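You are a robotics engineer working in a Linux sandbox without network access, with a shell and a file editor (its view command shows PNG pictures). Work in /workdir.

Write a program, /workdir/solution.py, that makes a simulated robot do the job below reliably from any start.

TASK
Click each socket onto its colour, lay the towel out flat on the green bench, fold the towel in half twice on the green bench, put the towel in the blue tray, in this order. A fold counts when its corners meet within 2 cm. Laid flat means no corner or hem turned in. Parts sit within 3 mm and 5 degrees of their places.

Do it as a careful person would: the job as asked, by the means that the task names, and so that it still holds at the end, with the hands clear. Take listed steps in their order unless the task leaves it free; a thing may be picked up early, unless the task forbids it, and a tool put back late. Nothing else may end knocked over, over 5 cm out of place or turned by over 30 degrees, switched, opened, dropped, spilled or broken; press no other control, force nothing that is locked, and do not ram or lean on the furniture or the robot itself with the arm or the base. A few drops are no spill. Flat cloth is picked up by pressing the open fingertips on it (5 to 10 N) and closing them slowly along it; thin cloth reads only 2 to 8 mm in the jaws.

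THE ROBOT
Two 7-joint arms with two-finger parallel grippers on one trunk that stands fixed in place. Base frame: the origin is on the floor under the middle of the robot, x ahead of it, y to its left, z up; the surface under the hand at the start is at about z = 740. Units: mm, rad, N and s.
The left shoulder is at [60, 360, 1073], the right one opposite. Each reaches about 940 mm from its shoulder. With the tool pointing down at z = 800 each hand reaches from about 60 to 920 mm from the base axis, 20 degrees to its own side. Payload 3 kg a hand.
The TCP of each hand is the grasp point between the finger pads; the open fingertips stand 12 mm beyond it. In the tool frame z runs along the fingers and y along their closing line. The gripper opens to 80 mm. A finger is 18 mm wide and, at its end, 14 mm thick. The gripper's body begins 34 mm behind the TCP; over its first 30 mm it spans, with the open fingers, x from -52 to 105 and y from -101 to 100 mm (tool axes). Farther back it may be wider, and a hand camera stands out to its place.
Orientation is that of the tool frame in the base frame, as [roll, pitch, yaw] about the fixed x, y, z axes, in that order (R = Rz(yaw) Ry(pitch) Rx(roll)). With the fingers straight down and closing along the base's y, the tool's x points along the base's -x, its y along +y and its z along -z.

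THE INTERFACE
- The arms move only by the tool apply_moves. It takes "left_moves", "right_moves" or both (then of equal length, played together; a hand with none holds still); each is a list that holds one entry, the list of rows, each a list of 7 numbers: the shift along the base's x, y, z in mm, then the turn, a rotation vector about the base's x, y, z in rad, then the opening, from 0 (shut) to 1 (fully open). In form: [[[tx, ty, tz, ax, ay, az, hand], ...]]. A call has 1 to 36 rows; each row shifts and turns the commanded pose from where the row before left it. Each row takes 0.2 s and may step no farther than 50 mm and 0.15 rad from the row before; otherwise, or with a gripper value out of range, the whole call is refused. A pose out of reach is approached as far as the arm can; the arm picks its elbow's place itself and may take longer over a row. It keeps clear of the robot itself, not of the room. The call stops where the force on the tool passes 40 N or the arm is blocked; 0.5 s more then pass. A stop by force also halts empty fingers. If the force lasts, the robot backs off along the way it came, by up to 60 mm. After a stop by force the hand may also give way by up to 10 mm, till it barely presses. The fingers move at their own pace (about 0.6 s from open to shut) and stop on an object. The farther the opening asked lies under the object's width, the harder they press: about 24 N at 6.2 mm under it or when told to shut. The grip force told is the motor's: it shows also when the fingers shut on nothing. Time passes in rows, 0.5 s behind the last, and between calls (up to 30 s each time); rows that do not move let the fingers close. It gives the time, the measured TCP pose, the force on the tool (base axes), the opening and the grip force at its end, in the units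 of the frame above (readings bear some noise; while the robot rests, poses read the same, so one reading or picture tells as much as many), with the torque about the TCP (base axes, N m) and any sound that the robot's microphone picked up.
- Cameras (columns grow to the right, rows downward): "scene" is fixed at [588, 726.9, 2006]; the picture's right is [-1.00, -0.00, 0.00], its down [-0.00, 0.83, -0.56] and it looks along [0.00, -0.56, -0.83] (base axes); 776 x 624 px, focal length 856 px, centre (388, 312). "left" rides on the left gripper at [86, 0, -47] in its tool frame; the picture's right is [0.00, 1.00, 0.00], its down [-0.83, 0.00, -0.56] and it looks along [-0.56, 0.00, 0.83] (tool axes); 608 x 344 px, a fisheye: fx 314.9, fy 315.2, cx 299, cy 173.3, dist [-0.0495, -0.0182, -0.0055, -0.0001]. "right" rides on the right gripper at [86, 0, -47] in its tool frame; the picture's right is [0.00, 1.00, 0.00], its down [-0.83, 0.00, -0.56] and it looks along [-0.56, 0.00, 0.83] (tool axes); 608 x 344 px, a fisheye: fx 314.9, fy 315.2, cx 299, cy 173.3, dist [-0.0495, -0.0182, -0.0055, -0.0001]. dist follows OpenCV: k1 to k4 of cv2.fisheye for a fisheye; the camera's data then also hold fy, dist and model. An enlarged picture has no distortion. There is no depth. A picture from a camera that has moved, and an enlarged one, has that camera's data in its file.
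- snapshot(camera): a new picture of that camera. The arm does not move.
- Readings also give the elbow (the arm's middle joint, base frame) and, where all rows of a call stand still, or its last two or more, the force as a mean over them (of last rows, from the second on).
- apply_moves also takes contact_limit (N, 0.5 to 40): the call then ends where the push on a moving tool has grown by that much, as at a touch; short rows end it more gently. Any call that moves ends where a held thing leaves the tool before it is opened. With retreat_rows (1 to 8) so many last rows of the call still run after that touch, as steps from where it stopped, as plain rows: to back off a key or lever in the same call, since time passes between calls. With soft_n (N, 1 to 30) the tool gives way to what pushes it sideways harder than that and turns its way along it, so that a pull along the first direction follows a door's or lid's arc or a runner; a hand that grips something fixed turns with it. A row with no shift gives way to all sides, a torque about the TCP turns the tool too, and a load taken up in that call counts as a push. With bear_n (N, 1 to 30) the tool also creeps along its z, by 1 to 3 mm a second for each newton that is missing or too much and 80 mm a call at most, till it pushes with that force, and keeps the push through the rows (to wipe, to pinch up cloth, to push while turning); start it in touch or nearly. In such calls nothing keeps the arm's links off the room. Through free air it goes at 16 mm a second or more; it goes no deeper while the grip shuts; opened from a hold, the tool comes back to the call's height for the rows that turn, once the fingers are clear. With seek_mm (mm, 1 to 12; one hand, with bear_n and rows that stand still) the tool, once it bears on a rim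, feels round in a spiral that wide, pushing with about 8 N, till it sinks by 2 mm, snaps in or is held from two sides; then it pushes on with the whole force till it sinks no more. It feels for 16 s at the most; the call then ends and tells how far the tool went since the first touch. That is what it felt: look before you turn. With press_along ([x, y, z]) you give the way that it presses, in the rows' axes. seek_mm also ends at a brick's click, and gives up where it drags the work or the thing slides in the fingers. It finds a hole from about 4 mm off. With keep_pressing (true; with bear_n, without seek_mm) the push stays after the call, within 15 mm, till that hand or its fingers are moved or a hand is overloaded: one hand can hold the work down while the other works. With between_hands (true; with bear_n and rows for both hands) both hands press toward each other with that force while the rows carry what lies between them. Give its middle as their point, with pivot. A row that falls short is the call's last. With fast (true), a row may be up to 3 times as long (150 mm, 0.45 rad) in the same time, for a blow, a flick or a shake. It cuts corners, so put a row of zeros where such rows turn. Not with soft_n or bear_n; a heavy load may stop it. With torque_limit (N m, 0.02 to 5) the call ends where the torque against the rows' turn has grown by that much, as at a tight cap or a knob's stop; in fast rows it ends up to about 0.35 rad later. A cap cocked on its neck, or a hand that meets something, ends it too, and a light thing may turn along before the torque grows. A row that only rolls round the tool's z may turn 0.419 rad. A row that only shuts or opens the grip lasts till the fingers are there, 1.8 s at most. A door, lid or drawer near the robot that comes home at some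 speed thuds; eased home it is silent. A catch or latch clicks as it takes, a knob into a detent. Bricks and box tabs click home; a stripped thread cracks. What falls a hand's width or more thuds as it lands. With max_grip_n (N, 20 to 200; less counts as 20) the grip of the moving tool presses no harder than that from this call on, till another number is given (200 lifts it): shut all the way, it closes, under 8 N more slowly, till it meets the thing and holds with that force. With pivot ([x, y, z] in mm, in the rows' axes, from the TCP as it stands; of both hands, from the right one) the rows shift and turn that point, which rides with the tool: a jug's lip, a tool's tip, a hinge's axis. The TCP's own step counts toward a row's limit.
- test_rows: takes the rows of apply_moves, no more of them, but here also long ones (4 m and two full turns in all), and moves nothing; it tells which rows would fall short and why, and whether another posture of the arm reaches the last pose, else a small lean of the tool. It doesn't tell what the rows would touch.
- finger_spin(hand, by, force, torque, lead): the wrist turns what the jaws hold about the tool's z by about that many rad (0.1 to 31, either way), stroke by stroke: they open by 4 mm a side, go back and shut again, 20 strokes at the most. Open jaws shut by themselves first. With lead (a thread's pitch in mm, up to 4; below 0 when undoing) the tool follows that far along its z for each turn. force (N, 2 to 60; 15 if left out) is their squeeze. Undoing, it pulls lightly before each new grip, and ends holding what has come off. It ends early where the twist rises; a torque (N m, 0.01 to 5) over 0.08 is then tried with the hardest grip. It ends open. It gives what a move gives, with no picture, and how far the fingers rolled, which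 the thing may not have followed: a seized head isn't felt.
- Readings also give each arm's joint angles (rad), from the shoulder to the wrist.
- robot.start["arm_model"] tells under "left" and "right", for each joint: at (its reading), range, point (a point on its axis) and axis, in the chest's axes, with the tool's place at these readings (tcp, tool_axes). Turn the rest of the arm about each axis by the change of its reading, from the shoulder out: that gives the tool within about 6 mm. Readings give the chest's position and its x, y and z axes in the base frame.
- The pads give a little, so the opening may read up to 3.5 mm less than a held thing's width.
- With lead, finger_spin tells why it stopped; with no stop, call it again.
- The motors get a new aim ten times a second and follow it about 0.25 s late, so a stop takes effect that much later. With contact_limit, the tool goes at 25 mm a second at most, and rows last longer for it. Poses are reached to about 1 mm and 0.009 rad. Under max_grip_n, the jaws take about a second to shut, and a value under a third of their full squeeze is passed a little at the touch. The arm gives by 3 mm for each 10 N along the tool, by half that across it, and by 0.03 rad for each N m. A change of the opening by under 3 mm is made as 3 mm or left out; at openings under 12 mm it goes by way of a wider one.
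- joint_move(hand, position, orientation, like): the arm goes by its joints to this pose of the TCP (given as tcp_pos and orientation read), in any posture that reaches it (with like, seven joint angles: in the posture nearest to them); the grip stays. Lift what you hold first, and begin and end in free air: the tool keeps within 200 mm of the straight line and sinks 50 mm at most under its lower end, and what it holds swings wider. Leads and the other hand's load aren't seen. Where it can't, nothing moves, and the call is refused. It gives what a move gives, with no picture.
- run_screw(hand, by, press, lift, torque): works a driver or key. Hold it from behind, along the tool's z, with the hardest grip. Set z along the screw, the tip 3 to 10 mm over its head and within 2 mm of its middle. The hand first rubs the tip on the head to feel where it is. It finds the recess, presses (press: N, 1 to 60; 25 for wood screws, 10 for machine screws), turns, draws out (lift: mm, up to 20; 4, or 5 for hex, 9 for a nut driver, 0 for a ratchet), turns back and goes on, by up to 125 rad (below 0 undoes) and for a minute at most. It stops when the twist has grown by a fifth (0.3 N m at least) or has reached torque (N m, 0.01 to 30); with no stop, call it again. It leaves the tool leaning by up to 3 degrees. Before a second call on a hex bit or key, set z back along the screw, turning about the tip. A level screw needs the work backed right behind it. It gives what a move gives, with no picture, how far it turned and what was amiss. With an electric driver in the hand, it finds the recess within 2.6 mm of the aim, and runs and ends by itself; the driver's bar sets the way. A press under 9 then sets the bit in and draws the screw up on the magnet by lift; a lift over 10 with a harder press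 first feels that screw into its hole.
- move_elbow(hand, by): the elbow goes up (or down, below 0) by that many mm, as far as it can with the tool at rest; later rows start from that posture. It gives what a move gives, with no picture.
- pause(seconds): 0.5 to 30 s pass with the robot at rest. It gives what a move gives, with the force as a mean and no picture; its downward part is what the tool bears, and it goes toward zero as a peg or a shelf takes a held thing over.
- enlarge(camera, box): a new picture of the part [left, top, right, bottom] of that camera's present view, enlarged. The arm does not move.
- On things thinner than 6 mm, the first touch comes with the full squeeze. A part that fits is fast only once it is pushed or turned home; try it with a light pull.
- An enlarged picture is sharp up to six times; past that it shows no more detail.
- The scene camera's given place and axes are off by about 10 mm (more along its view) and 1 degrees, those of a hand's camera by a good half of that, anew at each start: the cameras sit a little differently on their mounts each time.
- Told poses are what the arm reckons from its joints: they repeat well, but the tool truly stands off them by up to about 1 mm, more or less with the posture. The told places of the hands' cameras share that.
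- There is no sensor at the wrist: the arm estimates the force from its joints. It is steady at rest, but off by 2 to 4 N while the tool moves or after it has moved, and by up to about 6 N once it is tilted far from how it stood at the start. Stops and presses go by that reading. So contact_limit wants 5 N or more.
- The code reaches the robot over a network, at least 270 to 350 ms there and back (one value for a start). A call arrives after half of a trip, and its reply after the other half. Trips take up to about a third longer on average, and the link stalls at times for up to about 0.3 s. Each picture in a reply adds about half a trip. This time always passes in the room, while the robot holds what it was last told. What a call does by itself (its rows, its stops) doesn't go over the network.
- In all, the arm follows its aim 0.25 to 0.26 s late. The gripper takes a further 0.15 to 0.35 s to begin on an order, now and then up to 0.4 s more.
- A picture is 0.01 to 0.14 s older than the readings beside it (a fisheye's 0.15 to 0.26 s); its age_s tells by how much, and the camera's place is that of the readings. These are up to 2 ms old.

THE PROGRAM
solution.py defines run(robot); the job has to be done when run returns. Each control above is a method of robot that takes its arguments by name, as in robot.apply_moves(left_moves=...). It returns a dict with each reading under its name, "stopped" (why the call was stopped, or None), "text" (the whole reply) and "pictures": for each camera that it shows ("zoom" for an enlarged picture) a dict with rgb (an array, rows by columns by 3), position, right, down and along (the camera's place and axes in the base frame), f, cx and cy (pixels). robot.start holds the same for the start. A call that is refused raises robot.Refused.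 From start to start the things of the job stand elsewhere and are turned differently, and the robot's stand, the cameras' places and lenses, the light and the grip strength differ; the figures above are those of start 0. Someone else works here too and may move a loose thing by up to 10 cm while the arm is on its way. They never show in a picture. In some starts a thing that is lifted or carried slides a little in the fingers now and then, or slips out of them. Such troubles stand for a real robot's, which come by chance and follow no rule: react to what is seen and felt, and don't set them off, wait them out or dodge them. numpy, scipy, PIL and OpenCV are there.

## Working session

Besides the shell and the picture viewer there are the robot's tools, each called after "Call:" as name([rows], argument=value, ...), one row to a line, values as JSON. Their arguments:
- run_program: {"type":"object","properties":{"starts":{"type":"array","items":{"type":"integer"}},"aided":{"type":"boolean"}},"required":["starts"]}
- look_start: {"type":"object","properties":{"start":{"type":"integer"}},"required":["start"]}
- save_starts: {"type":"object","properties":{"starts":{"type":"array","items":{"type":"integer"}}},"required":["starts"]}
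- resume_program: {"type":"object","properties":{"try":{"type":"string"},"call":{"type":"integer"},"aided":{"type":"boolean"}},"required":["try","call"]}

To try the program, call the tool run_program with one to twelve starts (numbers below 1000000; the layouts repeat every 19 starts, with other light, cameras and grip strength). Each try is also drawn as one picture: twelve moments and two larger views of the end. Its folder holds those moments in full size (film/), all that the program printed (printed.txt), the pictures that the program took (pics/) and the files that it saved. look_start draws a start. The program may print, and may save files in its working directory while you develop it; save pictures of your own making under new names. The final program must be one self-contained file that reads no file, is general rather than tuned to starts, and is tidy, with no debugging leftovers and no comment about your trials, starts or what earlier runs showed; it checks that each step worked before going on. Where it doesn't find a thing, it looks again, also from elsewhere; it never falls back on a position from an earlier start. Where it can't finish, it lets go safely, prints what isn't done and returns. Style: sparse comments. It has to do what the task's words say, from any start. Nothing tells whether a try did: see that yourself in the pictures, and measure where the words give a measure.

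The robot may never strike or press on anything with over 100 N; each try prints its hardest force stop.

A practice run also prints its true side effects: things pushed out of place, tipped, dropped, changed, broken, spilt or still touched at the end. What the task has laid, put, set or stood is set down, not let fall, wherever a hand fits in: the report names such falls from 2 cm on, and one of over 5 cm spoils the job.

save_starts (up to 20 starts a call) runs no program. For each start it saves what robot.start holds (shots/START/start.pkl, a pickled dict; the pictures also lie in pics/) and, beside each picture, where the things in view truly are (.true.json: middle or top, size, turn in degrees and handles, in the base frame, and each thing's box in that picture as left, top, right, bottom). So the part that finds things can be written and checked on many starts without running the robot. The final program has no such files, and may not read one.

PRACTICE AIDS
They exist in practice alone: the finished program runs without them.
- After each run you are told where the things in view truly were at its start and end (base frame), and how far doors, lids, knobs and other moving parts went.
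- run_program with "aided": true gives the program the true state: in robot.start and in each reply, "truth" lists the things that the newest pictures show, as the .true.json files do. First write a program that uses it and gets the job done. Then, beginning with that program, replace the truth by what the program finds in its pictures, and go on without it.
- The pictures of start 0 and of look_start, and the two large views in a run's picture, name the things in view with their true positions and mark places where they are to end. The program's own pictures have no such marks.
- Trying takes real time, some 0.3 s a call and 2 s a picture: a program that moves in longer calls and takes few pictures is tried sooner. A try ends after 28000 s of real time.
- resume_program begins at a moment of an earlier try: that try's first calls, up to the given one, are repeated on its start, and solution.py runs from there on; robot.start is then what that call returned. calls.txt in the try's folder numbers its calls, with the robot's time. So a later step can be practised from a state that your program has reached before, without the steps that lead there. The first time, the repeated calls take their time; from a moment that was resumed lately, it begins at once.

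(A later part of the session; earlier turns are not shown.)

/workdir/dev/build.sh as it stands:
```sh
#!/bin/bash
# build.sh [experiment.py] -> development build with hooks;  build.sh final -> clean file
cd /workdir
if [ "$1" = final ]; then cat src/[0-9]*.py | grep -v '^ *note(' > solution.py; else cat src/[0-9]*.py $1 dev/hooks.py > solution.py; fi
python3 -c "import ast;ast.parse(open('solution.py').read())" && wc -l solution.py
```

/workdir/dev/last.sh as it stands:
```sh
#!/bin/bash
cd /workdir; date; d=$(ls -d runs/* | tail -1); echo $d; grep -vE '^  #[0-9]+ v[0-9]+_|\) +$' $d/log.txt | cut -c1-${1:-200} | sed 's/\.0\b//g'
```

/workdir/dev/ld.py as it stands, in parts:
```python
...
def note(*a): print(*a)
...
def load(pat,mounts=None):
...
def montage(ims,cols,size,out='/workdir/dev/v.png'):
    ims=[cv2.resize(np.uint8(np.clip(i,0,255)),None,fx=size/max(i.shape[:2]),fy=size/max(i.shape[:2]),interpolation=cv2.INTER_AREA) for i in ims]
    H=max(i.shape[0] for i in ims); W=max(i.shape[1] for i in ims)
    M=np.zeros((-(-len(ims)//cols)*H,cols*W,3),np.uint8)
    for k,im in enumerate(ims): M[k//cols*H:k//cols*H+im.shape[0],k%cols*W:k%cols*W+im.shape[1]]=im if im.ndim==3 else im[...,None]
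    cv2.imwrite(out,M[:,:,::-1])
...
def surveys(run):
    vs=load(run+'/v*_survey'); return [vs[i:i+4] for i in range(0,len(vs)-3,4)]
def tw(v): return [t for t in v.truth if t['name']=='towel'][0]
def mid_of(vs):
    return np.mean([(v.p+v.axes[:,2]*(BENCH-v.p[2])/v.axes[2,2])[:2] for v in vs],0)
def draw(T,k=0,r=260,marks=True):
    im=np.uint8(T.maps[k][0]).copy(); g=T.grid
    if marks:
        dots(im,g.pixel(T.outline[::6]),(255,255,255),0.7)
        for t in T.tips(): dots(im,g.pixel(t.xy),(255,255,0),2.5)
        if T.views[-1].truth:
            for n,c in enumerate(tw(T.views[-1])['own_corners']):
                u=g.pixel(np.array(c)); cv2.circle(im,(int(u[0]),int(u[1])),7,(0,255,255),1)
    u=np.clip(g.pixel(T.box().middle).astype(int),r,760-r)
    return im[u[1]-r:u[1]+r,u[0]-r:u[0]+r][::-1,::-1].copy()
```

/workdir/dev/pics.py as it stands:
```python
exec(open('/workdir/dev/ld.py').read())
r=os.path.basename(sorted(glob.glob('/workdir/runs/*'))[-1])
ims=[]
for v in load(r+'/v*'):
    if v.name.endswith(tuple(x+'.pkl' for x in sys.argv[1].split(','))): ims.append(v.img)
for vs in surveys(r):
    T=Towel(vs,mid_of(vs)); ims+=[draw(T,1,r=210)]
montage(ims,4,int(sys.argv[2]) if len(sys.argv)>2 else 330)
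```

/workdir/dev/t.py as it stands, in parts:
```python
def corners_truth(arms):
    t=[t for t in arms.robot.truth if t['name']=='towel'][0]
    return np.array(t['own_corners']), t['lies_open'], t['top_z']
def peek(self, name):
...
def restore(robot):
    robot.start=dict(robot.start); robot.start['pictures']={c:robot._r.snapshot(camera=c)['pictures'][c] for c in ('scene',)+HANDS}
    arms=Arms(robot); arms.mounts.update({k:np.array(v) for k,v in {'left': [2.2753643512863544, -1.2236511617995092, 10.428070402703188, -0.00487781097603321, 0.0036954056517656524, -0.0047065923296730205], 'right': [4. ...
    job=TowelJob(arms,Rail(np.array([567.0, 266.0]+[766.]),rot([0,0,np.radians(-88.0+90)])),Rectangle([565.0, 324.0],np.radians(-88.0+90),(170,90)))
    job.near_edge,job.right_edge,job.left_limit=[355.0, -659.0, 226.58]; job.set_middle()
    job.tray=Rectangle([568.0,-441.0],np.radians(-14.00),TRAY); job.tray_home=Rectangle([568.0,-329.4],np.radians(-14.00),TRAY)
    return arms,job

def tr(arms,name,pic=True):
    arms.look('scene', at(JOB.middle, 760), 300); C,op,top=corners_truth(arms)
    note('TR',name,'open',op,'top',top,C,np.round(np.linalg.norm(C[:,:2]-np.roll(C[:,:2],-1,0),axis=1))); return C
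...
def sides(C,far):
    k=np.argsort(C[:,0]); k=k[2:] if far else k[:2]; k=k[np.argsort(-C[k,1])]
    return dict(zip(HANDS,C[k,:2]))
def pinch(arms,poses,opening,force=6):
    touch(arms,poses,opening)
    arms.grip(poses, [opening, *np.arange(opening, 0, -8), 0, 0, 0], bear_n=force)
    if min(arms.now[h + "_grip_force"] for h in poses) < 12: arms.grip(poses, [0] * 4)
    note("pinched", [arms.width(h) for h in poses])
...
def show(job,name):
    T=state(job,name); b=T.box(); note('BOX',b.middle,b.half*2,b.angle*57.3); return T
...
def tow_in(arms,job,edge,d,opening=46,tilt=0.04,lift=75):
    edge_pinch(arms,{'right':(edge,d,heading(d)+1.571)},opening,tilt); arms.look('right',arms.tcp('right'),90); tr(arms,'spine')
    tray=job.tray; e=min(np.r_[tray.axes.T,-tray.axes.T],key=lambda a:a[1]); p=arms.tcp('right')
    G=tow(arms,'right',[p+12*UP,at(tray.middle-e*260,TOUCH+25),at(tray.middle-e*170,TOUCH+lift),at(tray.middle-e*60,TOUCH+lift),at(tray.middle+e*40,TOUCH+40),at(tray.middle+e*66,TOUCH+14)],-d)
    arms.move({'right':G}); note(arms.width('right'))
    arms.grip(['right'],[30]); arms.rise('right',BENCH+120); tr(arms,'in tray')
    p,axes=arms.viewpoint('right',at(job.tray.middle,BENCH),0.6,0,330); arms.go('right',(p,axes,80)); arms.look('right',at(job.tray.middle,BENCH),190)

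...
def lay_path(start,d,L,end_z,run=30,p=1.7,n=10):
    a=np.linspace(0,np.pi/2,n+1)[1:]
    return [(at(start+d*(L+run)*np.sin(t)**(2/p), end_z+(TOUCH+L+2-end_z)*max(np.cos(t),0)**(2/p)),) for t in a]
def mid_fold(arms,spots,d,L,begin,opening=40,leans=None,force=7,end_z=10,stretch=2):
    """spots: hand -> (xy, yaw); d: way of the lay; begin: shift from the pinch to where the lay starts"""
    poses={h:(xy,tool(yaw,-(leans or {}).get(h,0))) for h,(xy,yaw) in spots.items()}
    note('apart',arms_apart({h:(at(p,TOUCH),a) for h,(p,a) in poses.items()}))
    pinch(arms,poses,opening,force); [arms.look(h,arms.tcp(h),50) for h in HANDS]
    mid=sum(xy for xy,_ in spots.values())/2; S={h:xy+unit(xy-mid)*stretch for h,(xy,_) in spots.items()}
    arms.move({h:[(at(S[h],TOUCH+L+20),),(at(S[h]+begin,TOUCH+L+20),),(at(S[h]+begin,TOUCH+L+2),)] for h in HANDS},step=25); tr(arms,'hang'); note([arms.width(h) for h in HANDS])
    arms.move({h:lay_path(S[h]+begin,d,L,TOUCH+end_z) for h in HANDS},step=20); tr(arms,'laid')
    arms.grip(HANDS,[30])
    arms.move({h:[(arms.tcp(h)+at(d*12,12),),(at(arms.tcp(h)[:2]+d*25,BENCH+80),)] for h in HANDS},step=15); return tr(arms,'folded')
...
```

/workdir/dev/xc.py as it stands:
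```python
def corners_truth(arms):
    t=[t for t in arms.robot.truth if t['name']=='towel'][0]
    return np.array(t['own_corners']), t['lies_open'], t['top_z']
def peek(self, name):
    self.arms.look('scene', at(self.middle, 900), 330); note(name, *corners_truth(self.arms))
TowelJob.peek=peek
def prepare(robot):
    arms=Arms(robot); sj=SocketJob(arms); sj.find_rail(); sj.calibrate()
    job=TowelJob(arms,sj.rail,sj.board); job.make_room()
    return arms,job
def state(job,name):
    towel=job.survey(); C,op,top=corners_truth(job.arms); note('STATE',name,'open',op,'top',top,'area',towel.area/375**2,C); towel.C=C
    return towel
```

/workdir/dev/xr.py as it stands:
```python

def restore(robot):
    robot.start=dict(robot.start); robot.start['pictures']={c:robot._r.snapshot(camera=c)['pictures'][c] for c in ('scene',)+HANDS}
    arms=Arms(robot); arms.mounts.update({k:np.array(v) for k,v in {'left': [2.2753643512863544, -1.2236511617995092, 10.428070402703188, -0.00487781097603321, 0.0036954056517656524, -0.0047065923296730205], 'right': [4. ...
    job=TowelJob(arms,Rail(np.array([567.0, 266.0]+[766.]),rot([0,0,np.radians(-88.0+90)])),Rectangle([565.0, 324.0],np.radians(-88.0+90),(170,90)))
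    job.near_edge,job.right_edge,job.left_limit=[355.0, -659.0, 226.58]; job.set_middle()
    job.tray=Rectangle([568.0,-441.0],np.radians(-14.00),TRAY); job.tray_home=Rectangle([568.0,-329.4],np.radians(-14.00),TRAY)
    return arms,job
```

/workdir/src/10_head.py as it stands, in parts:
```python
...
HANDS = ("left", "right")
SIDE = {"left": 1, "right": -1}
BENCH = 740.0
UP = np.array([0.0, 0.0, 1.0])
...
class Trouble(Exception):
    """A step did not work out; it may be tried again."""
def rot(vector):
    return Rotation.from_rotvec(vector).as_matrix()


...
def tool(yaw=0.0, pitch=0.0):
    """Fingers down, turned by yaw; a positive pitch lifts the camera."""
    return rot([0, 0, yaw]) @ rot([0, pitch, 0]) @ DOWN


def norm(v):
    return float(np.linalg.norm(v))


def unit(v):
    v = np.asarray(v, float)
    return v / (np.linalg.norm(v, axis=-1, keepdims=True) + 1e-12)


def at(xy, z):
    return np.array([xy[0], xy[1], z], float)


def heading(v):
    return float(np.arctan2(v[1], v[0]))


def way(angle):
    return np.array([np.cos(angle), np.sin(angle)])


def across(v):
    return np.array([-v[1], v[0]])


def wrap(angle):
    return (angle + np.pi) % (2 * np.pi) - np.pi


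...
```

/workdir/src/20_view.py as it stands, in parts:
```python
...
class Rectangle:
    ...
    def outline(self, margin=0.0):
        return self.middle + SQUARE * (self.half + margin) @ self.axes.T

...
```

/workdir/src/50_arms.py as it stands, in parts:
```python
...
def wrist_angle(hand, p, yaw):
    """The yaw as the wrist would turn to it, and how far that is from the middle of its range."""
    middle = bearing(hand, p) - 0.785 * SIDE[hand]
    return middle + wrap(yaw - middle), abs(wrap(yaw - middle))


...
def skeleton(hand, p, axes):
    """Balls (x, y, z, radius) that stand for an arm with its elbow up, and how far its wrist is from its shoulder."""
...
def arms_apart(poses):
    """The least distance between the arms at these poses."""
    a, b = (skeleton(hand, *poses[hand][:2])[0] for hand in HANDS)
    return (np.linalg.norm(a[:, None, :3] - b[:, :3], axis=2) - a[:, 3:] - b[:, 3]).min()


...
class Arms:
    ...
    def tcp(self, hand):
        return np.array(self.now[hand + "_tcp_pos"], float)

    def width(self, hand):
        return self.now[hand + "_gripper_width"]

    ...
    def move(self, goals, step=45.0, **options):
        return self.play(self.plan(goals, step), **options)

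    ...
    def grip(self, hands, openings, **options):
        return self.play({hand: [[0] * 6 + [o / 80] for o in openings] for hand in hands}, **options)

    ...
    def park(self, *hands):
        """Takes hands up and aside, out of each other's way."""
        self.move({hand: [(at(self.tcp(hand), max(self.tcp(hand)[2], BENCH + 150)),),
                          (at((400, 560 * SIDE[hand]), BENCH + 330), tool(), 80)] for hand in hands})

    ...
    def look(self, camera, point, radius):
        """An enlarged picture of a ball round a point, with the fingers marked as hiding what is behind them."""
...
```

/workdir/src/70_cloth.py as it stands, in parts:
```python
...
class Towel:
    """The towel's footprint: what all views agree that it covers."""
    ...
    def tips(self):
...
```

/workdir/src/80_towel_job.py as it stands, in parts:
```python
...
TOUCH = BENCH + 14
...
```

```bash
cd /workdir && cat > dev/q.py <<'EOF'
exec(open('/workdir/dev/ld.py').read())
def pair(c,ang,span,lean):
    u=way(np.radians(90+ang)); P={h:(at(c+SIDE[h]*u*span/2,TOUCH),tool(heading(-SIDE[h]*u),-lean)) for h in HANDS}
    return int(arms_apart(P)),int(max(skeleton(h,*P[h])[1] for h in HANDS)),round(max(wrist_angle(h,P[h][0],heading(-SIDE[h]*u))[1] for h in HANDS),1)
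for c in ((480,-230),(480,-130),(530,-130),(580,-35),(580,-100)):
    c=np.array(c,float)
    print(c,'168:',*[(a,)+pair(c,a,168,0.1)[:2] for a in (-75,-60,-45,-30,0,30,45,60)])
    print('      348:',*[(a,)+pair(c,a,348,0) for a in (-90,-60,-45,0,45,60,90)])
EOF
python3 dev/q.py
```

```text
[ 480. -230.] 168: (-75, 50, 687) (-60, 72, 662) (-45, 83, 636) (-30, 83, 610) (0, 83, 566) (30, 53, 546) (45, 34, 547) (60, 15, 556)
      348: (-90, 113, 757, 1.6) (-60, 196, 681, 1.1) (-45, 218, 638, 0.9) (0, 215, 515, 0.9) (45, 148, 478, 1.6) (60, 119, 497, 1.8) (90, 66, 562, 2.1)
[ 480. -130.] 168: (-75, 42, 618) (-60, 63, 594) (-45, 83, 569) (-30, 83, 542) (0, 83, 496) (30, 71, 471) (45, 50, 469) (60, 31, 475)
      348: (-90, 99, 691, 1.7) (-60, 184, 620, 1.2) (-45, 208, 578, 1.0) (0, 224, 451, 0.7) (45, 168, 478, 1.4) (60, 140, 512, 1.6) (90, 73, 560, 2.0)
[ 530. -130.] 168: (-75, 38, 656) (-60, 59, 632) (-45, 80, 607) (-30, 83, 580) (0, 83, 533) (30, 69, 505) (45, 48, 501) (60, 28, 511)
      348: (-90, 79, 729, 1.7) (-60, 178, 661, 1.3) (-45, 204, 619, 1.0) (0, 224, 491, 0.7) (45, 164, 526, 1.4) (60, 132, 560, 1.6) (90, 54, 606, 2.0)
[580. -35.] 168: (-75, 20, 643) (-60, 46, 621) (-45, 67, 597) (-30, 83, 571) (0, 83, 521) (30, 80, 542) (45, 59, 567) (60, 38, 590)
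      348: (-90, 43, 719, 1.8) (-60, 156, 659, 1.4) (-45, 190, 620, 1.2) (0, 224, 489, 0.5) (45, 178, 596, 1.3) (60, 142, 633, 1.5) (90, 39, 687, 1.9)
[ 580. -100.] 168: (-75, 28, 677) (-60, 52, 655) (-45, 74, 630) (-30, 83, 603) (0, 83, 554) (30, 71, 522) (45, 50, 545) (60, 29, 567)
      348: (-90, 61, 752, 1.8) (-60, 168, 688, 1.3) (-45, 198, 647, 1.1) (0, 224, 517, 0.6) (45, 166, 580, 1.4) (60, 129, 614, 1.6) (90, 31, 662, 2.0)
```

```bash
cd /workdir && python3 - <<'EOF'
s=open('dev/xp.py').read()
s=s[:s.index('def mid_fold(')]
s+='''
def mid_fold(arms,spots,turn,d,centre,L=166,opening=40,leans=None,force=7,end_z=13,stretch=2):
    """spots: hand -> (xy, yaw); turn in the air; d: way of the lay afterwards; centre: where the folded thing's middle is to be"""
    lean=lambda h:-(leans or {}).get(h,0)
    poses={h:(xy,tool(yaw,lean(h))) for h,(xy,yaw) in spots.items()}
    note('apart',arms_apart({h:(at(p,TOUCH),a) for h,(p,a) in poses.items()}))
    pinch(arms,poses,opening,force); [arms.look(h,arms.tcp(h),50) for h in HANDS]
    mid=sum(xy for xy,_ in spots.values())/2; R={h:at(xy-mid+unit(xy-mid)*stretch,0) for h,(xy,_) in spots.items()}
    start=centre+d*(75-L-30); top=TOUCH+L+25
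    arms.move({h:[(at(mid,top)+R[h],)]+[(at(mid+(start-mid)*t,top)+rot(turn*t*UP)@R[h],tool(spots[h][1]+turn*t,lean(h))) for t in np.linspace(0,1,9)[1:]] for h in HANDS},step=25); tr(arms,'hang'); note([arms.width(h) for h in HANDS])
    arms.move({h:lay_path(start+(rot(turn*UP)@R[h])[:2],d,L,TOUCH+end_z) for h in HANDS},step=20); tr(arms,'laid')
    arms.grip(HANDS,[30])
    arms.move({h:[(arms.tcp(h)+at(d*12,12),),(at(arms.tcp(h)[:2]+d*25,BENCH+80),)] for h in HANDS},step=15); return tr(arms,'folded')
def mid_fold1(arms,C,bias=8,inset=12,ang=55):
    N=sides(C,False); F=sides(C,True); d=unit(N['left']+N['right']-F['left']-F['right']); n=-across(d)
    spots={h:((N[h]+F[h])/2-n*SIDE[h]*inset-d*bias,heading(-d)-1.571*SIDE[h]) for h in HANDS}
    e=way(np.radians(180+ang))
    return mid_fold(arms,spots,wrap(heading(e)-heading(d)),e,JOB.middle+[10,0])
def mid_fold2(arms,C,width=186,inset=7,lean=0.12,bias=4,ang=-50,**kw):
    k=np.argsort(C[:,1]); pairs=[C[k[:2]],C[k[2:]]]; R,L=[p[:,:2].mean(0) for p in pairs]; d=unit(R-L); n=across(d)
    outer=np.mean([(p[:,:2]@n).max() for p in pairs]); m=(R+L)/2; m=m+n*(outer-m@n)-d*bias
    spots={'left':(m-n*inset,heading(n)+np.pi),'right':(m-n*(width-14),heading(n))}; e=way(np.radians(ang))
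    return mid_fold(arms,spots,wrap(heading(e)-heading(d)),e,JOB.middle+[-40,40],leans={'left':lean,'right':0.06},**kw),e
def spine_tow(arms,job,T,e):
    box=T.box(); k=np.abs(e@box.axes).argmax(); d=box.axes[:,k]*np.sign(e@box.axes[:,k])
    near=T.outline[np.abs((T.outline-box.middle)@across(d))<10]
    tow_in(arms,job,box.middle+d*((near-box.middle)@d).max(),d,opening=40,lift=60)
'''
open('dev/xp.py','w').write(s)
EOF
cat > dev/x9.py <<'EOF'
def run(robot):
    global JOB
    arms,job=restore(robot); JOB=job
    C=tr(arms,'start')
    C=mid_fold1(arms,C)
    T=show(job,'one')
    C,e=mid_fold2(arms,C,2*T.box().half.min()-3)
    T=show(job,'two'); arms.park('left')
    spine_tow(arms,job,T,e)
EOF
cat dev/xc.py dev/xr.py dev/xp.py dev/x9.py > dev/t.py; dev/build.sh dev/t.py; sed -i "s/grep -vE '^  #\[0-9\]+ v\[0-9\]+_|/grep -vE '^ +[A-Za-z~^]|^straightened|joint_move|^  #[0-9]+ v[0-9]+_|/" dev/last.sh; cat dev/last.sh
```

```text
1640 solution.py
#!/bin/bash
cd /workdir; date; d=$(ls -d runs/* | tail -1); echo $d; grep -vE '^ +[A-Za-z~^]|^straightened|joint_move|^  #[0-9]+ v[0-9]+_|\) +$' $d/log.txt | cut -c1-${1:-200} | sed 's/\.0\b//g'
```

Call:
resume_program(try="017_start13", call=162, aided=true)

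```text
start 13: the program ran to its end; ended at 390 s after 25 calls; force stops 0; side effects: towel tray was pushed out of place; picture: runs/031_start13/film.png
truly, at the start (base frame, mm): socket rail middle [567.0, 266.0, 763.0], turned -88.0 degrees; banded socket middle [473.0, 328.0, 768.0], turned -43.0 degrees; banded socket middle [581.0, 314.0, 768.0], turned -178.0 degrees; banded socket middle [732.0, 360.0, 768.0], turned -90.0 degrees; banded socket middle [666.0, 349.0, 768.0], turned 136.0 degrees; banded socket middle [592.0, 442.0, 750.0], turned -162.0 degrees; banded socket middle [548.0, 406.0, 768.0], turned 83.0 degrees; banded socket middle [673.0, 403.0, 768.0], turned -176.0 degrees; banded socket middle [487.0, 453.0, 754.0], turned -169.0 degrees; towel middle [610.0, -14.0, 761.0], its own corners [[638.0, -51.0, 741.0], [716.0, 42.0, 744.0], [564.0, 52.0, 741.0], [540.0, -132.0, 741.0]], 26% lying open; green bench top [770.0, -10.0, 740.0], turned -90.0 degrees; towel tray top [568.0, -329.0, 744.0], turned -104.0 degrees; blue tray middle [568.0, -329.0, 755.0], turned -104.0 degrees; socket board middle [565.0, 324.0, 746.0], turned -88.0 degrees
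truly, at the end (base frame, mm): socket rail middle [567.0, 266.0, 763.0], turned -88.0 degrees; banded socket middle [473.0, 328.0, 768.0], turned -43.0 degrees; banded socket middle [611.0, 392.0, 768.0], turned -177.0 degrees; banded socket middle [732.0, 360.0, 768.0], turned -90.0 degrees; banded socket middle [666.0, 349.0, 768.0], turned 136.0 degrees; banded socket middle [592.0, 442.0, 750.0], turned -162.0 degrees; banded socket middle [548.0, 406.0, 768.0], turned 83.0 degrees; banded socket middle [673.0, 403.0, 768.0], turned -176.0 degrees; banded socket middle [487.0, 453.0, 754.0], turned -169.0 degrees; towel middle [695.0, -77.0, 753.0], its own corners [[851.0, -171.0, 744.0], [789.0, -84.0, 754.0], [789.0, 62.0, 748.0], [519.0, -91.0, 741.0]], 44% lying open; green bench top [770.0, -10.0, 740.0], turned -90.0 degrees; towel tray top [567.0, -441.0, 744.0], turned -104.0 degrees; socket board middle [565.0, 324.0, 746.0], turned -88.0 degrees; blue tray middle [567.0, -441.0, 755.0], turned -104.0 degrees
^^^^^^^^^^^^^^^^^^^^^^^^^^^^^^^^^^^^^^^^^^^^^^^^^^^^^^^^^^^^^^^^^^^^^^^^^^^^^^^^^^^^^^^^^^^^^^^^^^^^^^^^^^^^^^^^
  File "solution.py", line 669, in travel
    raise Trouble(f"a hand did not get through: {stopped or 'out of reach'}")
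<run_path>.Trouble: a hand did not get through: stopped in row 12 (left hand): the arm was blocked (hand on the other arm); the commanded pose is now the measured one
```

```bash
cd /workdir && dev/last.sh 220 | tail -26 && python3 dev/pics.py tr,mid_fold,tow_in 250
```

```text
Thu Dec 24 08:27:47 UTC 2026
runs/031_start13
TR start open 0.99 top 748.00 [[431,-217,741],[801,-214,741],[800,153,748],[431,153,741]] [370,367,369,370]
apart 220.50
pinched (0.00 1.80)
TR hang open 0.38 top 944.00 [[836,-163,811],[835,-41,772],[789,61,749],[524,-92,741]] [122,112,306,320]
(0.00 1.90)
TR laid open 0.44 top 797.00 [[846,-178,744],[788,-88,748],[789,62,748],[519,-90,741]] [107,150,310,339]
TR folded open 0.44 top 798.00 [[851,-171,744],[789,-84,754],[789,62,748],[519,-91,741]] [107,146,310,342]
STATE one open 0.44 top 798.00 area 0.43 [[851,-171,744],[789,-84,754],[789,62,748],[519,-91,741]]
BOX [670,-70.4] [299,316.6] 14.80
apart -93.57
  #22 t=390 26  (l [601.1,28.4,986.5] (0 3 -2) 39.70 0) (r [676.6,-86.5,983.6] (0 0 0) 39.80 0) stopped in row 12 (left hand): the arm was blocked (hand on the other arm); the commanded pose is now the measured one 
Traceback (most recent call last):
<run_path>.Trouble: a hand did not get through: stopped in row 12 (left hand): the arm was blocked (hand on the other arm); the commanded pose is now the measured one

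real time 83.96
```

View /workdir/dev/v.png

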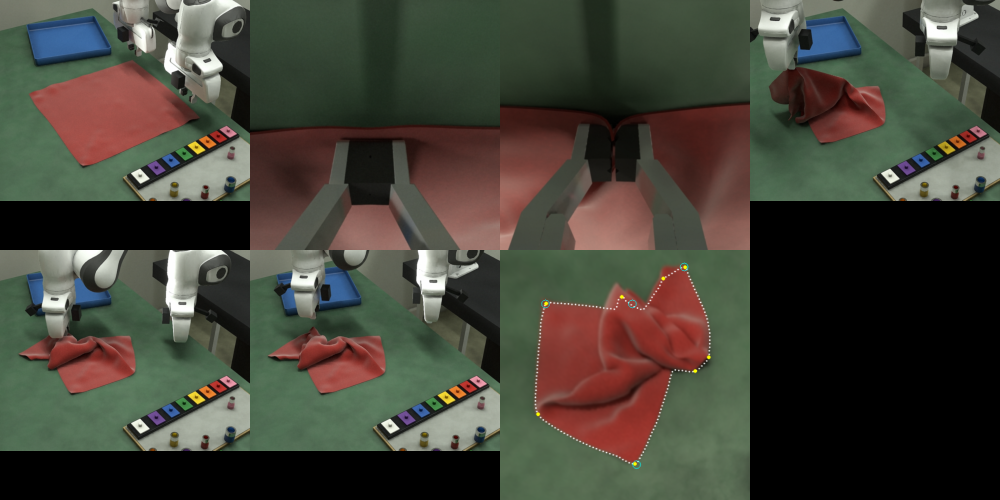

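```bash
cd /workdir && cat >> dev/xp.py <<'EOF'
_pinch=pinch
def pinch(arms,poses,opening,force=7):
    for k in range(4):
        _pinch(arms,poses,opening+8*k,force+k)
        poses={h:p for h,p in poses.items() if arms.width(h)<0.8}
        if not poses: return
    raise Trouble('missed')
EOF
sed -i 's/L=166,opening=40,leans/L=166,opening=48,leans/' dev/xp.py
cat dev/xc.py dev/xr.py dev/xp.py dev/x9.py > dev/t.py; dev/build.sh dev/t.py
```

```text
1647 solution.py
```

Call:
resume_program(try="017_start13", call=162, aided=true)

```text
start 13: the program ran to its end; ended at 459 s after 58 calls; force stops 0; side effects: towel tray was pushed out of place; picture: runs/032_start13/film.png
truly, at the start (base frame, mm): socket rail middle [567.0, 266.0, 763.0], turned -88.0 degrees; banded socket middle [473.0, 328.0, 768.0], turned -43.0 degrees; banded socket middle [581.0, 314.0, 768.0], turned -178.0 degrees; banded socket middle [732.0, 360.0, 768.0], turned -90.0 degrees; banded socket middle [666.0, 349.0, 768.0], turned 136.0 degrees; banded socket middle [592.0, 442.0, 750.0], turned -162.0 degrees; banded socket middle [548.0, 406.0, 768.0], turned 83.0 degrees; banded socket middle [673.0, 403.0, 768.0], turned -176.0 degrees; banded socket middle [487.0, 453.0, 754.0], turned -169.0 degrees; towel middle [610.0, -14.0, 761.0], its own corners [[638.0, -51.0, 741.0], [716.0, 42.0, 744.0], [564.0, 52.0, 741.0], [540.0, -132.0, 741.0]], 26% lying open; green bench top [770.0, -10.0, 740.0], turned -90.0 degrees; towel tray top [568.0, -329.0, 744.0], turned -104.0 degrees; blue tray middle [568.0, -329.0, 755.0], turned -104.0 degrees; socket board middle [565.0, 324.0, 746.0], turned -88.0 degrees
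truly, at the end (base frame, mm): socket rail middle [567.0, 266.0, 763.0], turned -88.0 degrees; banded socket middle [473.0, 328.0, 768.0], turned -43.0 degrees; banded socket middle [611.0, 392.0, 768.0], turned -177.0 degrees; banded socket middle [732.0, 360.0, 768.0], turned -90.0 degrees; banded socket middle [666.0, 349.0, 768.0], turned 136.0 degrees; banded socket middle [592.0, 442.0, 750.0], turned -162.0 degrees; banded socket middle [548.0, 406.0, 768.0], turned 83.0 degrees; banded socket middle [673.0, 403.0, 768.0], turned -176.0 degrees; banded socket middle [487.0, 453.0, 754.0], turned -169.0 degrees; towel middle [569.0, -428.0, 748.0], its own corners [[671.0, -359.0, 749.0], [674.0, -362.0, 749.0], [672.0, -357.0, 758.0], [669.0, -359.0, 755.0]], 26% lying open; green bench top [770.0, -10.0, 740.0], turned -90.0 degrees; towel tray top [567.0, -441.0, 744.0], turned -104.0 degrees; blue tray middle [567.0, -441.0, 755.0], turned -104.0 degrees; socket board middle [565.0, 324.0, 746.0], turned -88.0 degrees
```

```bash
cd /workdir && dev/last.sh 220 | tail -26 && python3 dev/pics.py tr,mid_fold,tow_in 250
```

```text
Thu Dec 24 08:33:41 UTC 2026
runs/032_start13
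TR start open 0.99 top 748.00 [[431,-217,741],[801,-214,741],[800,153,748],[431,153,741]] [370,367,369,370]
apart 220.50
pinched (0.00 2.50)
pinched (2.60)
TR hang open 0.07 top 947.00 [[803,-39,761],[804,-35,768],[510,191,765],[512,184,768]] [4,371,7,367]
(2.60 2.50)
TR laid open 0.44 top 774.00 [[781,-75,741],[780,-72,741],[480,144,750],[477,137,747]] [3,370,8,371]
TR folded open 0.51 top 757.00 [[780,-75,741],[780,-72,741],[479,144,749],[477,138,746]] [3,370,6,370]
STATE one open 0.51 top 757.00 area 0.49 [[780,-75,741],[780,-72,741],[479,144,749],[477,138,746]]
BOX [580.6,-34.7] [186.5,378.9] 54.50
apart 72.10
pinched (7.50 4.20)
TR hang open 0.06 top 947.00 [[535,145,756],[537,142,761],[520,167,760],[514,159,758]] [4,30,10,25]
(6.90 4.20)
TR laid open 0.25 top 775.00 [[555,128,742],[564,122,742],[551,136,751],[551,129,749]] [11,19,7,4]
TR folded open 0.27 top 760.00 [[554,129,742],[563,123,742],[549,137,751],[550,130,749]] [11,20,7,4]
STATE two open 0.27 top 760.00 area 0.25 [[554,129,742],[563,123,742],[549,137,751],[550,130,749]]
BOX [541.6,8.9] [191.8,189.2] 40.20
shut ((8.40 18.30 [583.6,-39.1,756.9])) None
TR spine open 0.24 top 774.00 [[561,135,742],[570,129,742],[557,143,750],[558,137,748]] [11,19,6,4]
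6.30
TR in tray open 0.26 top 762.00 [[671,-359,749],[674,-362,749],[672,-357,758],[669,-359,755]] [4,5,4,2]
real time 304.31
```

View /workdir/dev/v.png

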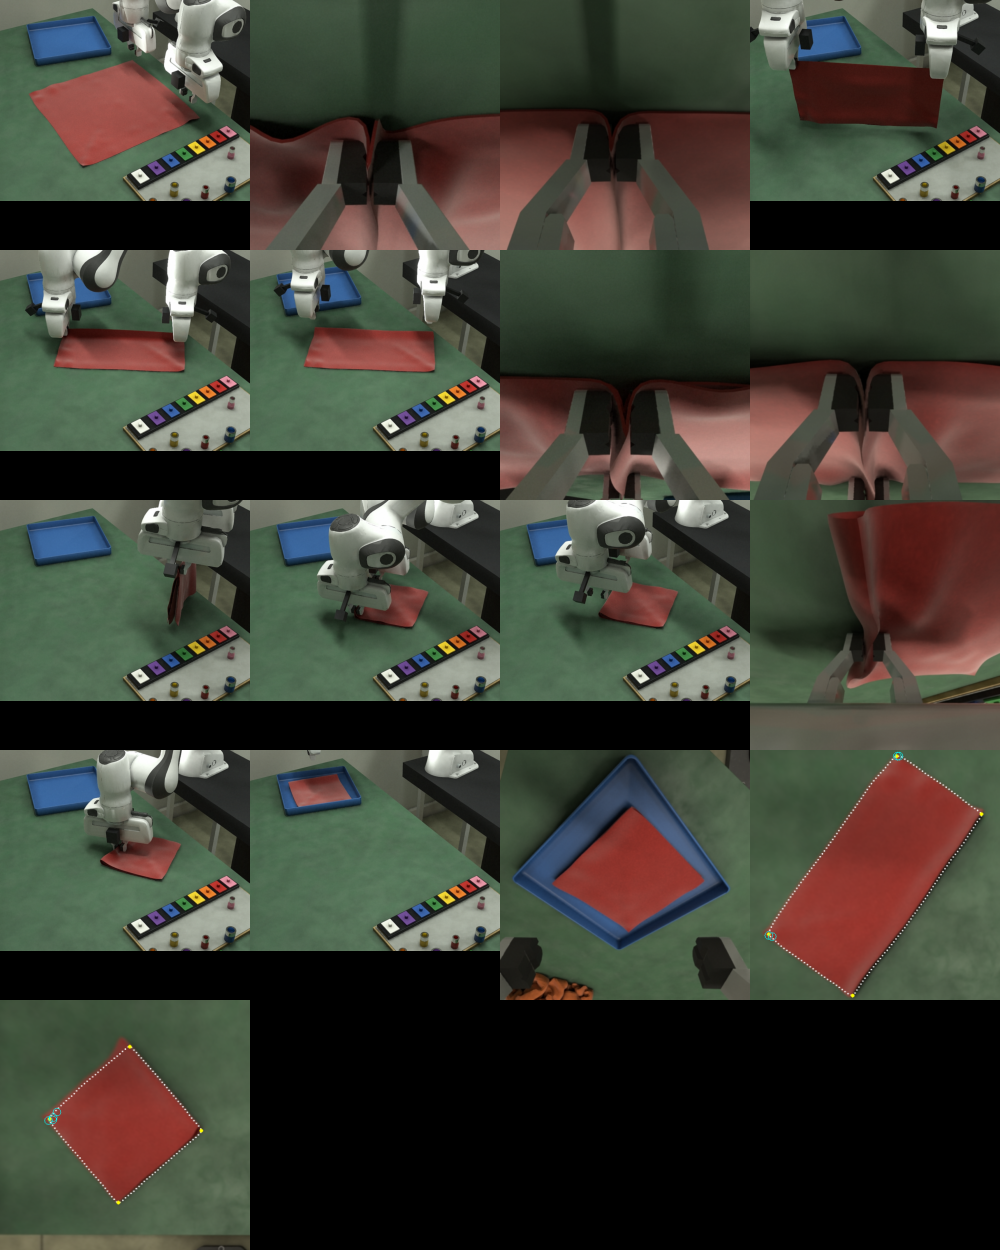

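```bash
cd /workdir && cat dev/x4.py; ls runs | tr '\n' ' '; cat > dev/q.py <<'EOF'
exec(open('/workdir/dev/ld.py').read())
ims=[]
for r in sorted(glob.glob('/workdir/runs/016_*'))[:6]:
    S=surveys(os.path.basename(r)); row=[]
    for vs in S[:5]:
        T=Towel(vs,mid_of(vs)); row.append(draw(T,1,r=225))
    ims+=row+[np.zeros((450,450,3))]*(5-len(row))
montage(ims,5,300)
EOF
python3 dev/q.py
```

```text
STYLES={'diag28':(20,20,0.785,40),'diag20':(14,14,0.785,30),'x15':(15,15,1.571,40),'x24':(24,18,1.571,36),'y24':(15,24,0,36),'tip':(13,13,-0.785,44),'diag38':(27,27,0.785,48)}
def square_errors(C):
    return np.round(np.linalg.norm(C[:,:2]-np.roll(C[:,:2],-1,0),axis=1))
def run(robot):
    arms,job=prepare(robot)
    rng=np.random.default_rng(int(abs(arms.mounts['left'][0])*1e5)); held=(); fails=0
    for n in range(15):
        towel=state(job,n); C,op,top=corners_truth(arms); tips=towel.tips()
        for t in tips:
            d=np.linalg.norm(C[:,:2]-t.xy,axis=1); t.label=d.argmin() if d.min()<18 else None
            t.clean=d.min()<7 and C[d.argmin(),2]<744 and abs(t.angle-1.65)<0.25
        note('sides',square_errors(C),[(t.label,t.angle) for t in tips if t.label is not None])
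        if n==14: break
        name=str(rng.choice(list(STYLES)[:6])) if op>0.7 and fails<2 else str(rng.choice(['diag38','diag38','tip','diag28']))
        job.style=STYLES[name]; job.press=int(rng.choice([0,4])); job.ending=str(rng.choice(['back','drag'])); job.slack=int(rng.choice([10,25]))
        pairs=[]
        for a,c in permutations(tips,2):
            d=norm(a.xy-c.xy); k=(a.label is not None)+(c.label is not None)
            v=k+d/400+(0 if k<2 else (2 if (a.label-c.label)%2 else -1.6))+0.3*(a.xy-c.xy)[1]/d+0.6*(a.clean+0+c.clean)-0.3*((a.label in held)+(c.label in held))+0.5*fails*rng.random()
            if d>170: pairs.append((v,a,c))
        plan=None
        for v,a,c in sorted(pairs,key=lambda p:-p[0]):
            plan=job.plan_spread(towel,{'left':a,'right':c})
            if plan: break
        if not plan: note('NO PLAN'); fails+=1; continue
        note('##',name,job.press,job.ending,job.slack,a.label,c.label,a.clean,c.clean,plan[1])
        try: job.spread(*plan); held=(a.label,c.label); fails=0
        except Trouble as e: note('TROUBLE',e); fails+=1
002_start0 003_start7 004_start12 004_start4 004_start7 004_start8 005_start15 005_start8 005_start9 006_start15 006_start8 006_start9 007_start0 007_start1 007_start10 007_start13 007_start2 007_start9 008_start0 008_start10 008_start2 008_start9 009_start2 010_start0 010_start10 010_start2 010_start9 011_start1 011_start11 011_start12 011_start6 011_start9 012_start0 012_start12 012_start2 012_start4 012_start7 012_start8 013_start8 014_start8 015_start8 016_start12 016_start13 016_start15 016_start17 016_start4 016_start8 016_start9 017_start13 018_start13 019_start13 020_start13 021_start13 022_start13 023_start13 024_start13 025_start13 026_start13 027_start13 028_start13 029_start13 030_start13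 031_start13 032_start13 
```

View /workdir/dev/v.png

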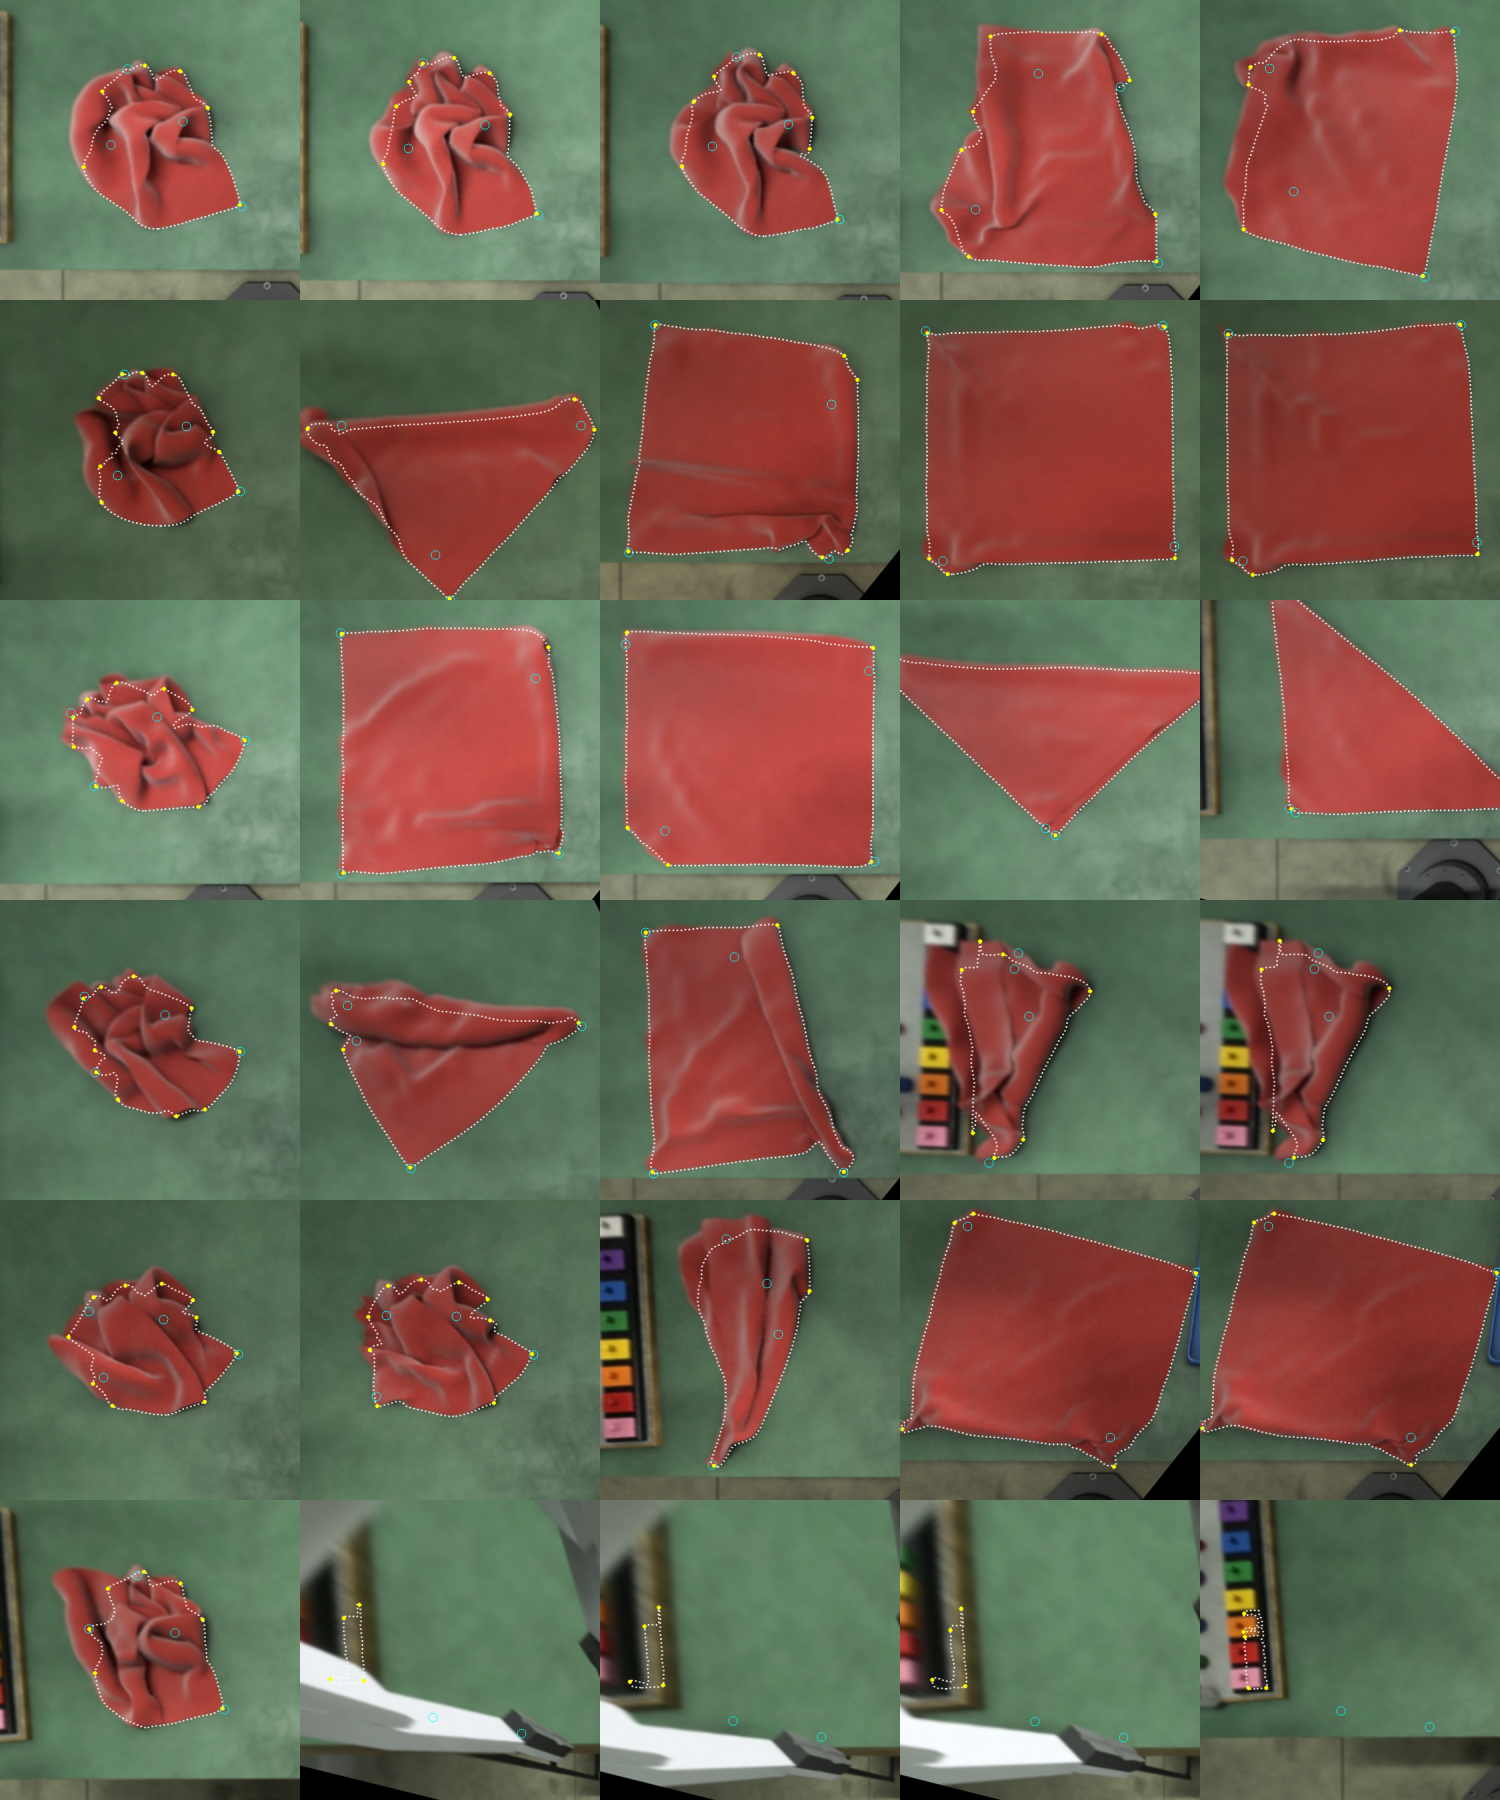

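```bash
cd /workdir && cat > dev/q.py <<'EOF'
exec(open('/workdir/dev/ld.py').read())
import re
data=[]
for r in sorted(glob.glob('/workdir/runs/01[26]_*')):
    name=os.path.basename(r); S=surveys(name); log=open(r+'/log.txt').read()
    parts=re.split(r'^STATE ',log,flags=re.M)[1:]
    prev=None
    for vs,part in zip(S,parts):
        T=Towel(vs,mid_of(vs)); t=tw(vs[-1]); C=np.array(t['own_corners']); op=t['lies_open']
        if T.area<15000: continue
        if prev and name.startswith('016') and prev[0]>0.75:
            d=[int(np.linalg.norm(T.outline-c[:2],axis=1).min()) for c in C]
            tipd=[int(min([norm(k.xy-c[:2]) for k in T.tips() if k.angle<2.0]+[99])) for c in C]
            print(name[4:],prev[0],prev[1],'->',op,tipd,C[:,2].astype(int)-740)
        m=re.search(r'^## (.*)',part,re.M); ta=re.search(r'^taut (\S+) (.*)',part,re.M)
        prev=(op,m.group(1).replace('True','T').replace('False','F')+' '+ta.group(1)[:3]) if m and ta else None
        data.append(dict(run=name,outline=T.outline,ev=np.int8(np.nan_to_num(T.evidence,nan=0)*100),low=T.grid.low,C=C,op=op))
pickle.dump(data,open('dev/surveys.pkl','wb')); print(len(data))
EOF
python3 dev/q.py
```

```text
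start12 0.84 diag38 4 back 25 3 2 T F 1 283 -> 0.87 [1, 99, 4, 1] [1 1 1 1]
start12 0.87 x15 4 drag 25 0 None T F -1 361 -> 0.92 [1, 99, 2, 1] [1 4 7 1]
start12 0.92 diag38 4 back 25 3 2 T F 1 299 -> 0.93 [2, 99, 2, 0] [ 1  3 15  1]
start13 0.9 x15 4 drag 10 2 1 F T 1 344 -> 0.94 [18, 4, 99, 2] [ 1  1 12  1]
start13 0.92 tip 0 back 25 2 1 T T 1 340 -> 0.94 [17, 99, 2, 16] [ 1  1 20  1]
start13 0.94 x15 4 drag 25 3 0 F F -1 349 -> 0.86 [2, 99, 0, 24] [1 1 6 3]
start13 0.88 tip 0 back 10 2 1 F T 1 332 -> 0.91 [16, 99, 5, 13] [ 1  1 10 10]
start15 0.82 x24 4 drag 10 1 2 T F -1 335 -> 0.91 [16, 99, 4, 34] [1 1 1 1]
start15 0.91 diag28 0 drag 25 None 2 F T 1 481 -> 0.5 [9, 18, 7, 0] [ 1 11  3  4]
start15 0.89 diag38 4 back 10 0 3 F T 1 268 -> 0.81 [4, 3, 99, 1] [1 4 1 1]
start15 0.81 x24 0 back 10 0 3 T T 1 317 -> 0.95 [99, 2, 99, 3] [ 1  5 14  1]
start9 0.93 tip 4 back 10 1 0 T F 1 336 -> 0.87 [17, 99, 2, 2] [1 1 1 1]
start9 0.87 y24 4 drag 25 2 3 T T -1 307 -> 0.88 [17, 34, 3, 1] [ 1 10  1  1]
start9 0.88 tip 4 drag 10 2 3 T T -1 334 -> 0.93 [18, 18, 0, 99] [1 5 6 1]
start9 0.9 diag38 0 back 10 2 3 T T -1 286 -> 0.91 [18, 16, 2, 1] [1 8 1 0]
start9 0.91 tip 0 drag 10 1 0 F F 1 344 -> 0.92 [17, 99, 2, 2] [1 8 1 1]
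start9 0.92 tip 4 back 25 2 3 T T -1 339 -> 0.92 [18, 15, 0, 0] [1 7 1 1]
start9 0.92 y24 4 back 25 2 3 F F -1 306 -> 0.89 [17, 16, 9, 99] [ 1  7 13  1]
119
```

```bash
cd /workdir && cat > dev/q.py <<'EOF'
exec(open('/workdir/dev/ld.py').read())
from scipy.optimize import minimize
data=pickle.load(open('dev/surveys.pkl','rb'))
X=[];Y=[];G=[];OP=[]
def ang(o,n):
    a,b=(unit(np.roll(o,k,0)-o) for k in (-n,n)); return (np.arctan2(b[:,1],b[:,0])-np.arctan2(a[:,1],a[:,0]))%(2*np.pi)
for g,d in enumerate(data):
    o=d['outline']; ev=d['ev']/100.; A={n:ang(o,n) for n in (8,22,45)}
    t=unit(np.roll(o,-4,0)-np.roll(o,4,0)); out=np.c_[t[:,1],-t[:,0]]
    P=o[:,None]+out[:,None]*np.arange(0.5,14)[:,None]-d['low']; I=np.clip(np.round(P).astype(int),0,759)
    over=np.sort((ev[:,I[...,0],I[...,1]]>0).sum(2),0)
    for k in np.flatnonzero((A[22]==minimum_filter1d(A[22],41,mode='wrap'))&(A[22]<2.6)):
        w=(k+np.r_[-40:-5,6:41])%len(o); s1,s2=w[:35],w[35:]
        bend=max(np.linalg.svd(o[s]-o[s].mean(0))[1][1]/6 for s in (s1,s2))
        lift=[sorted([over[j][s1].mean(),over[j][s2].mean()]) for j in (3,2)]
        X.append([1,abs(A[22][k]-1.68),max(A[8][k]-1.9,0),abs(A[45][k]-1.6),np.log(bend+0.3),np.log(lift[0][1]+1),np.log(lift[0][0]+1),np.log(lift[1][1]+1),A[22][k]])
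        Y.append(np.linalg.norm(d['C'][:,:2]-o[k],axis=1).min()<12); G.append(g); OP.append(d['op'])
X=np.array(X);Y=np.array(Y);OP=np.array(OP); print(X.shape,Y.sum())
def fit(cols):
    Z=X[:,cols]; f=lambda w:np.logaddexp(0,-(2*Y-1)*(Z@w)).sum()+0.1*w[1:]@w[1:]
    r=minimize(f,np.zeros(len(cols))); p=1/(1+np.exp(-Z@r.x))
    print(cols,round(r.fun),r.x,[ (int(((p>a)&(p<=b)).sum()),round(Y[(p>a)&(p<=b)].mean(),2)) for a,b in ((0,.1),(.1,.3),(.3,.6),(.6,.85),(.85,1))])
for cols in ([0,1,2,3,4,5,6,7,8],[0,1,2,3,4],[0,5,8],[0,2,5],[0,2,3,5],[0,2,4,5],[0,2,3,7],[0,2,3,5,7],[0,2,5,6]): fit(cols)
EOF
python3 dev/q.py
```

```text
(670, 9) 241
[0, 1, 2, 3, 4, 5, 6, 7, 8] 260 [ 6.66 -1.04 -0.98  0.24 -0.77 -0.03  0.23 -1.82 -1.92] [(203, np.float64(0.02)), (179, np.float64(0.24)), (97, np.float64(0.42)), (96, np.float64(0.66)), (95, np.float64(0.94))]
[0, 1, 2, 3, 4] 305 [ 0.88  0.1  -2.74 -1.18 -1.15] [(167, np.float64(0.07)), (200, np.float64(0.16)), (92, np.float64(0.49)), (206, np.float64(0.72)), (5, np.float64(1.0))]
[0, 5, 8] 288 [ 7.88 -2.43 -1.74] [(154, np.float64(0.03)), (237, np.float64(0.18)), (99, np.float64(0.61)), (106, np.float64(0.61)), (74, np.float64(0.92))]
[0, 2, 5] 288 [ 4.7  -3.04 -1.97] [(197, np.float64(0.02)), (147, np.float64(0.28)), (156, np.float64(0.41)), (87, np.float64(0.63)), (83, np.float64(0.94))]
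[0, 2, 3, 5] 285 [ 4.47 -2.59 -0.95 -1.75] [(193, np.float64(0.02)), (162, np.float64(0.23)), (146, np.float64(0.45)), (84, np.float64(0.64)), (85, np.float64(0.94))]
[0, 2, 4, 5] 283 [ 3.87 -2.89 -0.62 -1.56] [(198, np.float64(0.03)), (175, np.float64(0.22)), (119, np.float64(0.43)), (92, np.float64(0.71)), (86, np.float64(0.93))]
[0, 2, 3, 7] 276 [ 3.79 -2.83 -1.07 -1.62] [(194, np.float64(0.03)), (174, np.float64(0.22)), (121, np.float64(0.47)), (96, np.float64(0.61)), (85, np.float64(0.95))]
[0, 2, 3, 5, 7] 276 [ 3.76 -2.83 -1.07  0.04 -1.65] [(194, np.float64(0.03)), (175, np.float64(0.22)), (119, np.float64(0.47)), (97, np.float64(0.62)), (85, np.float64(0.95))]
[0, 2, 5, 6] 288 [ 4.57 -3.08 -1.72 -0.24] [(198, np.float64(0.02)), (146, np.float64(0.28)), (155, np.float64(0.39)), (88, np.float64(0.66)), (83, np.float64(0.94))]
```

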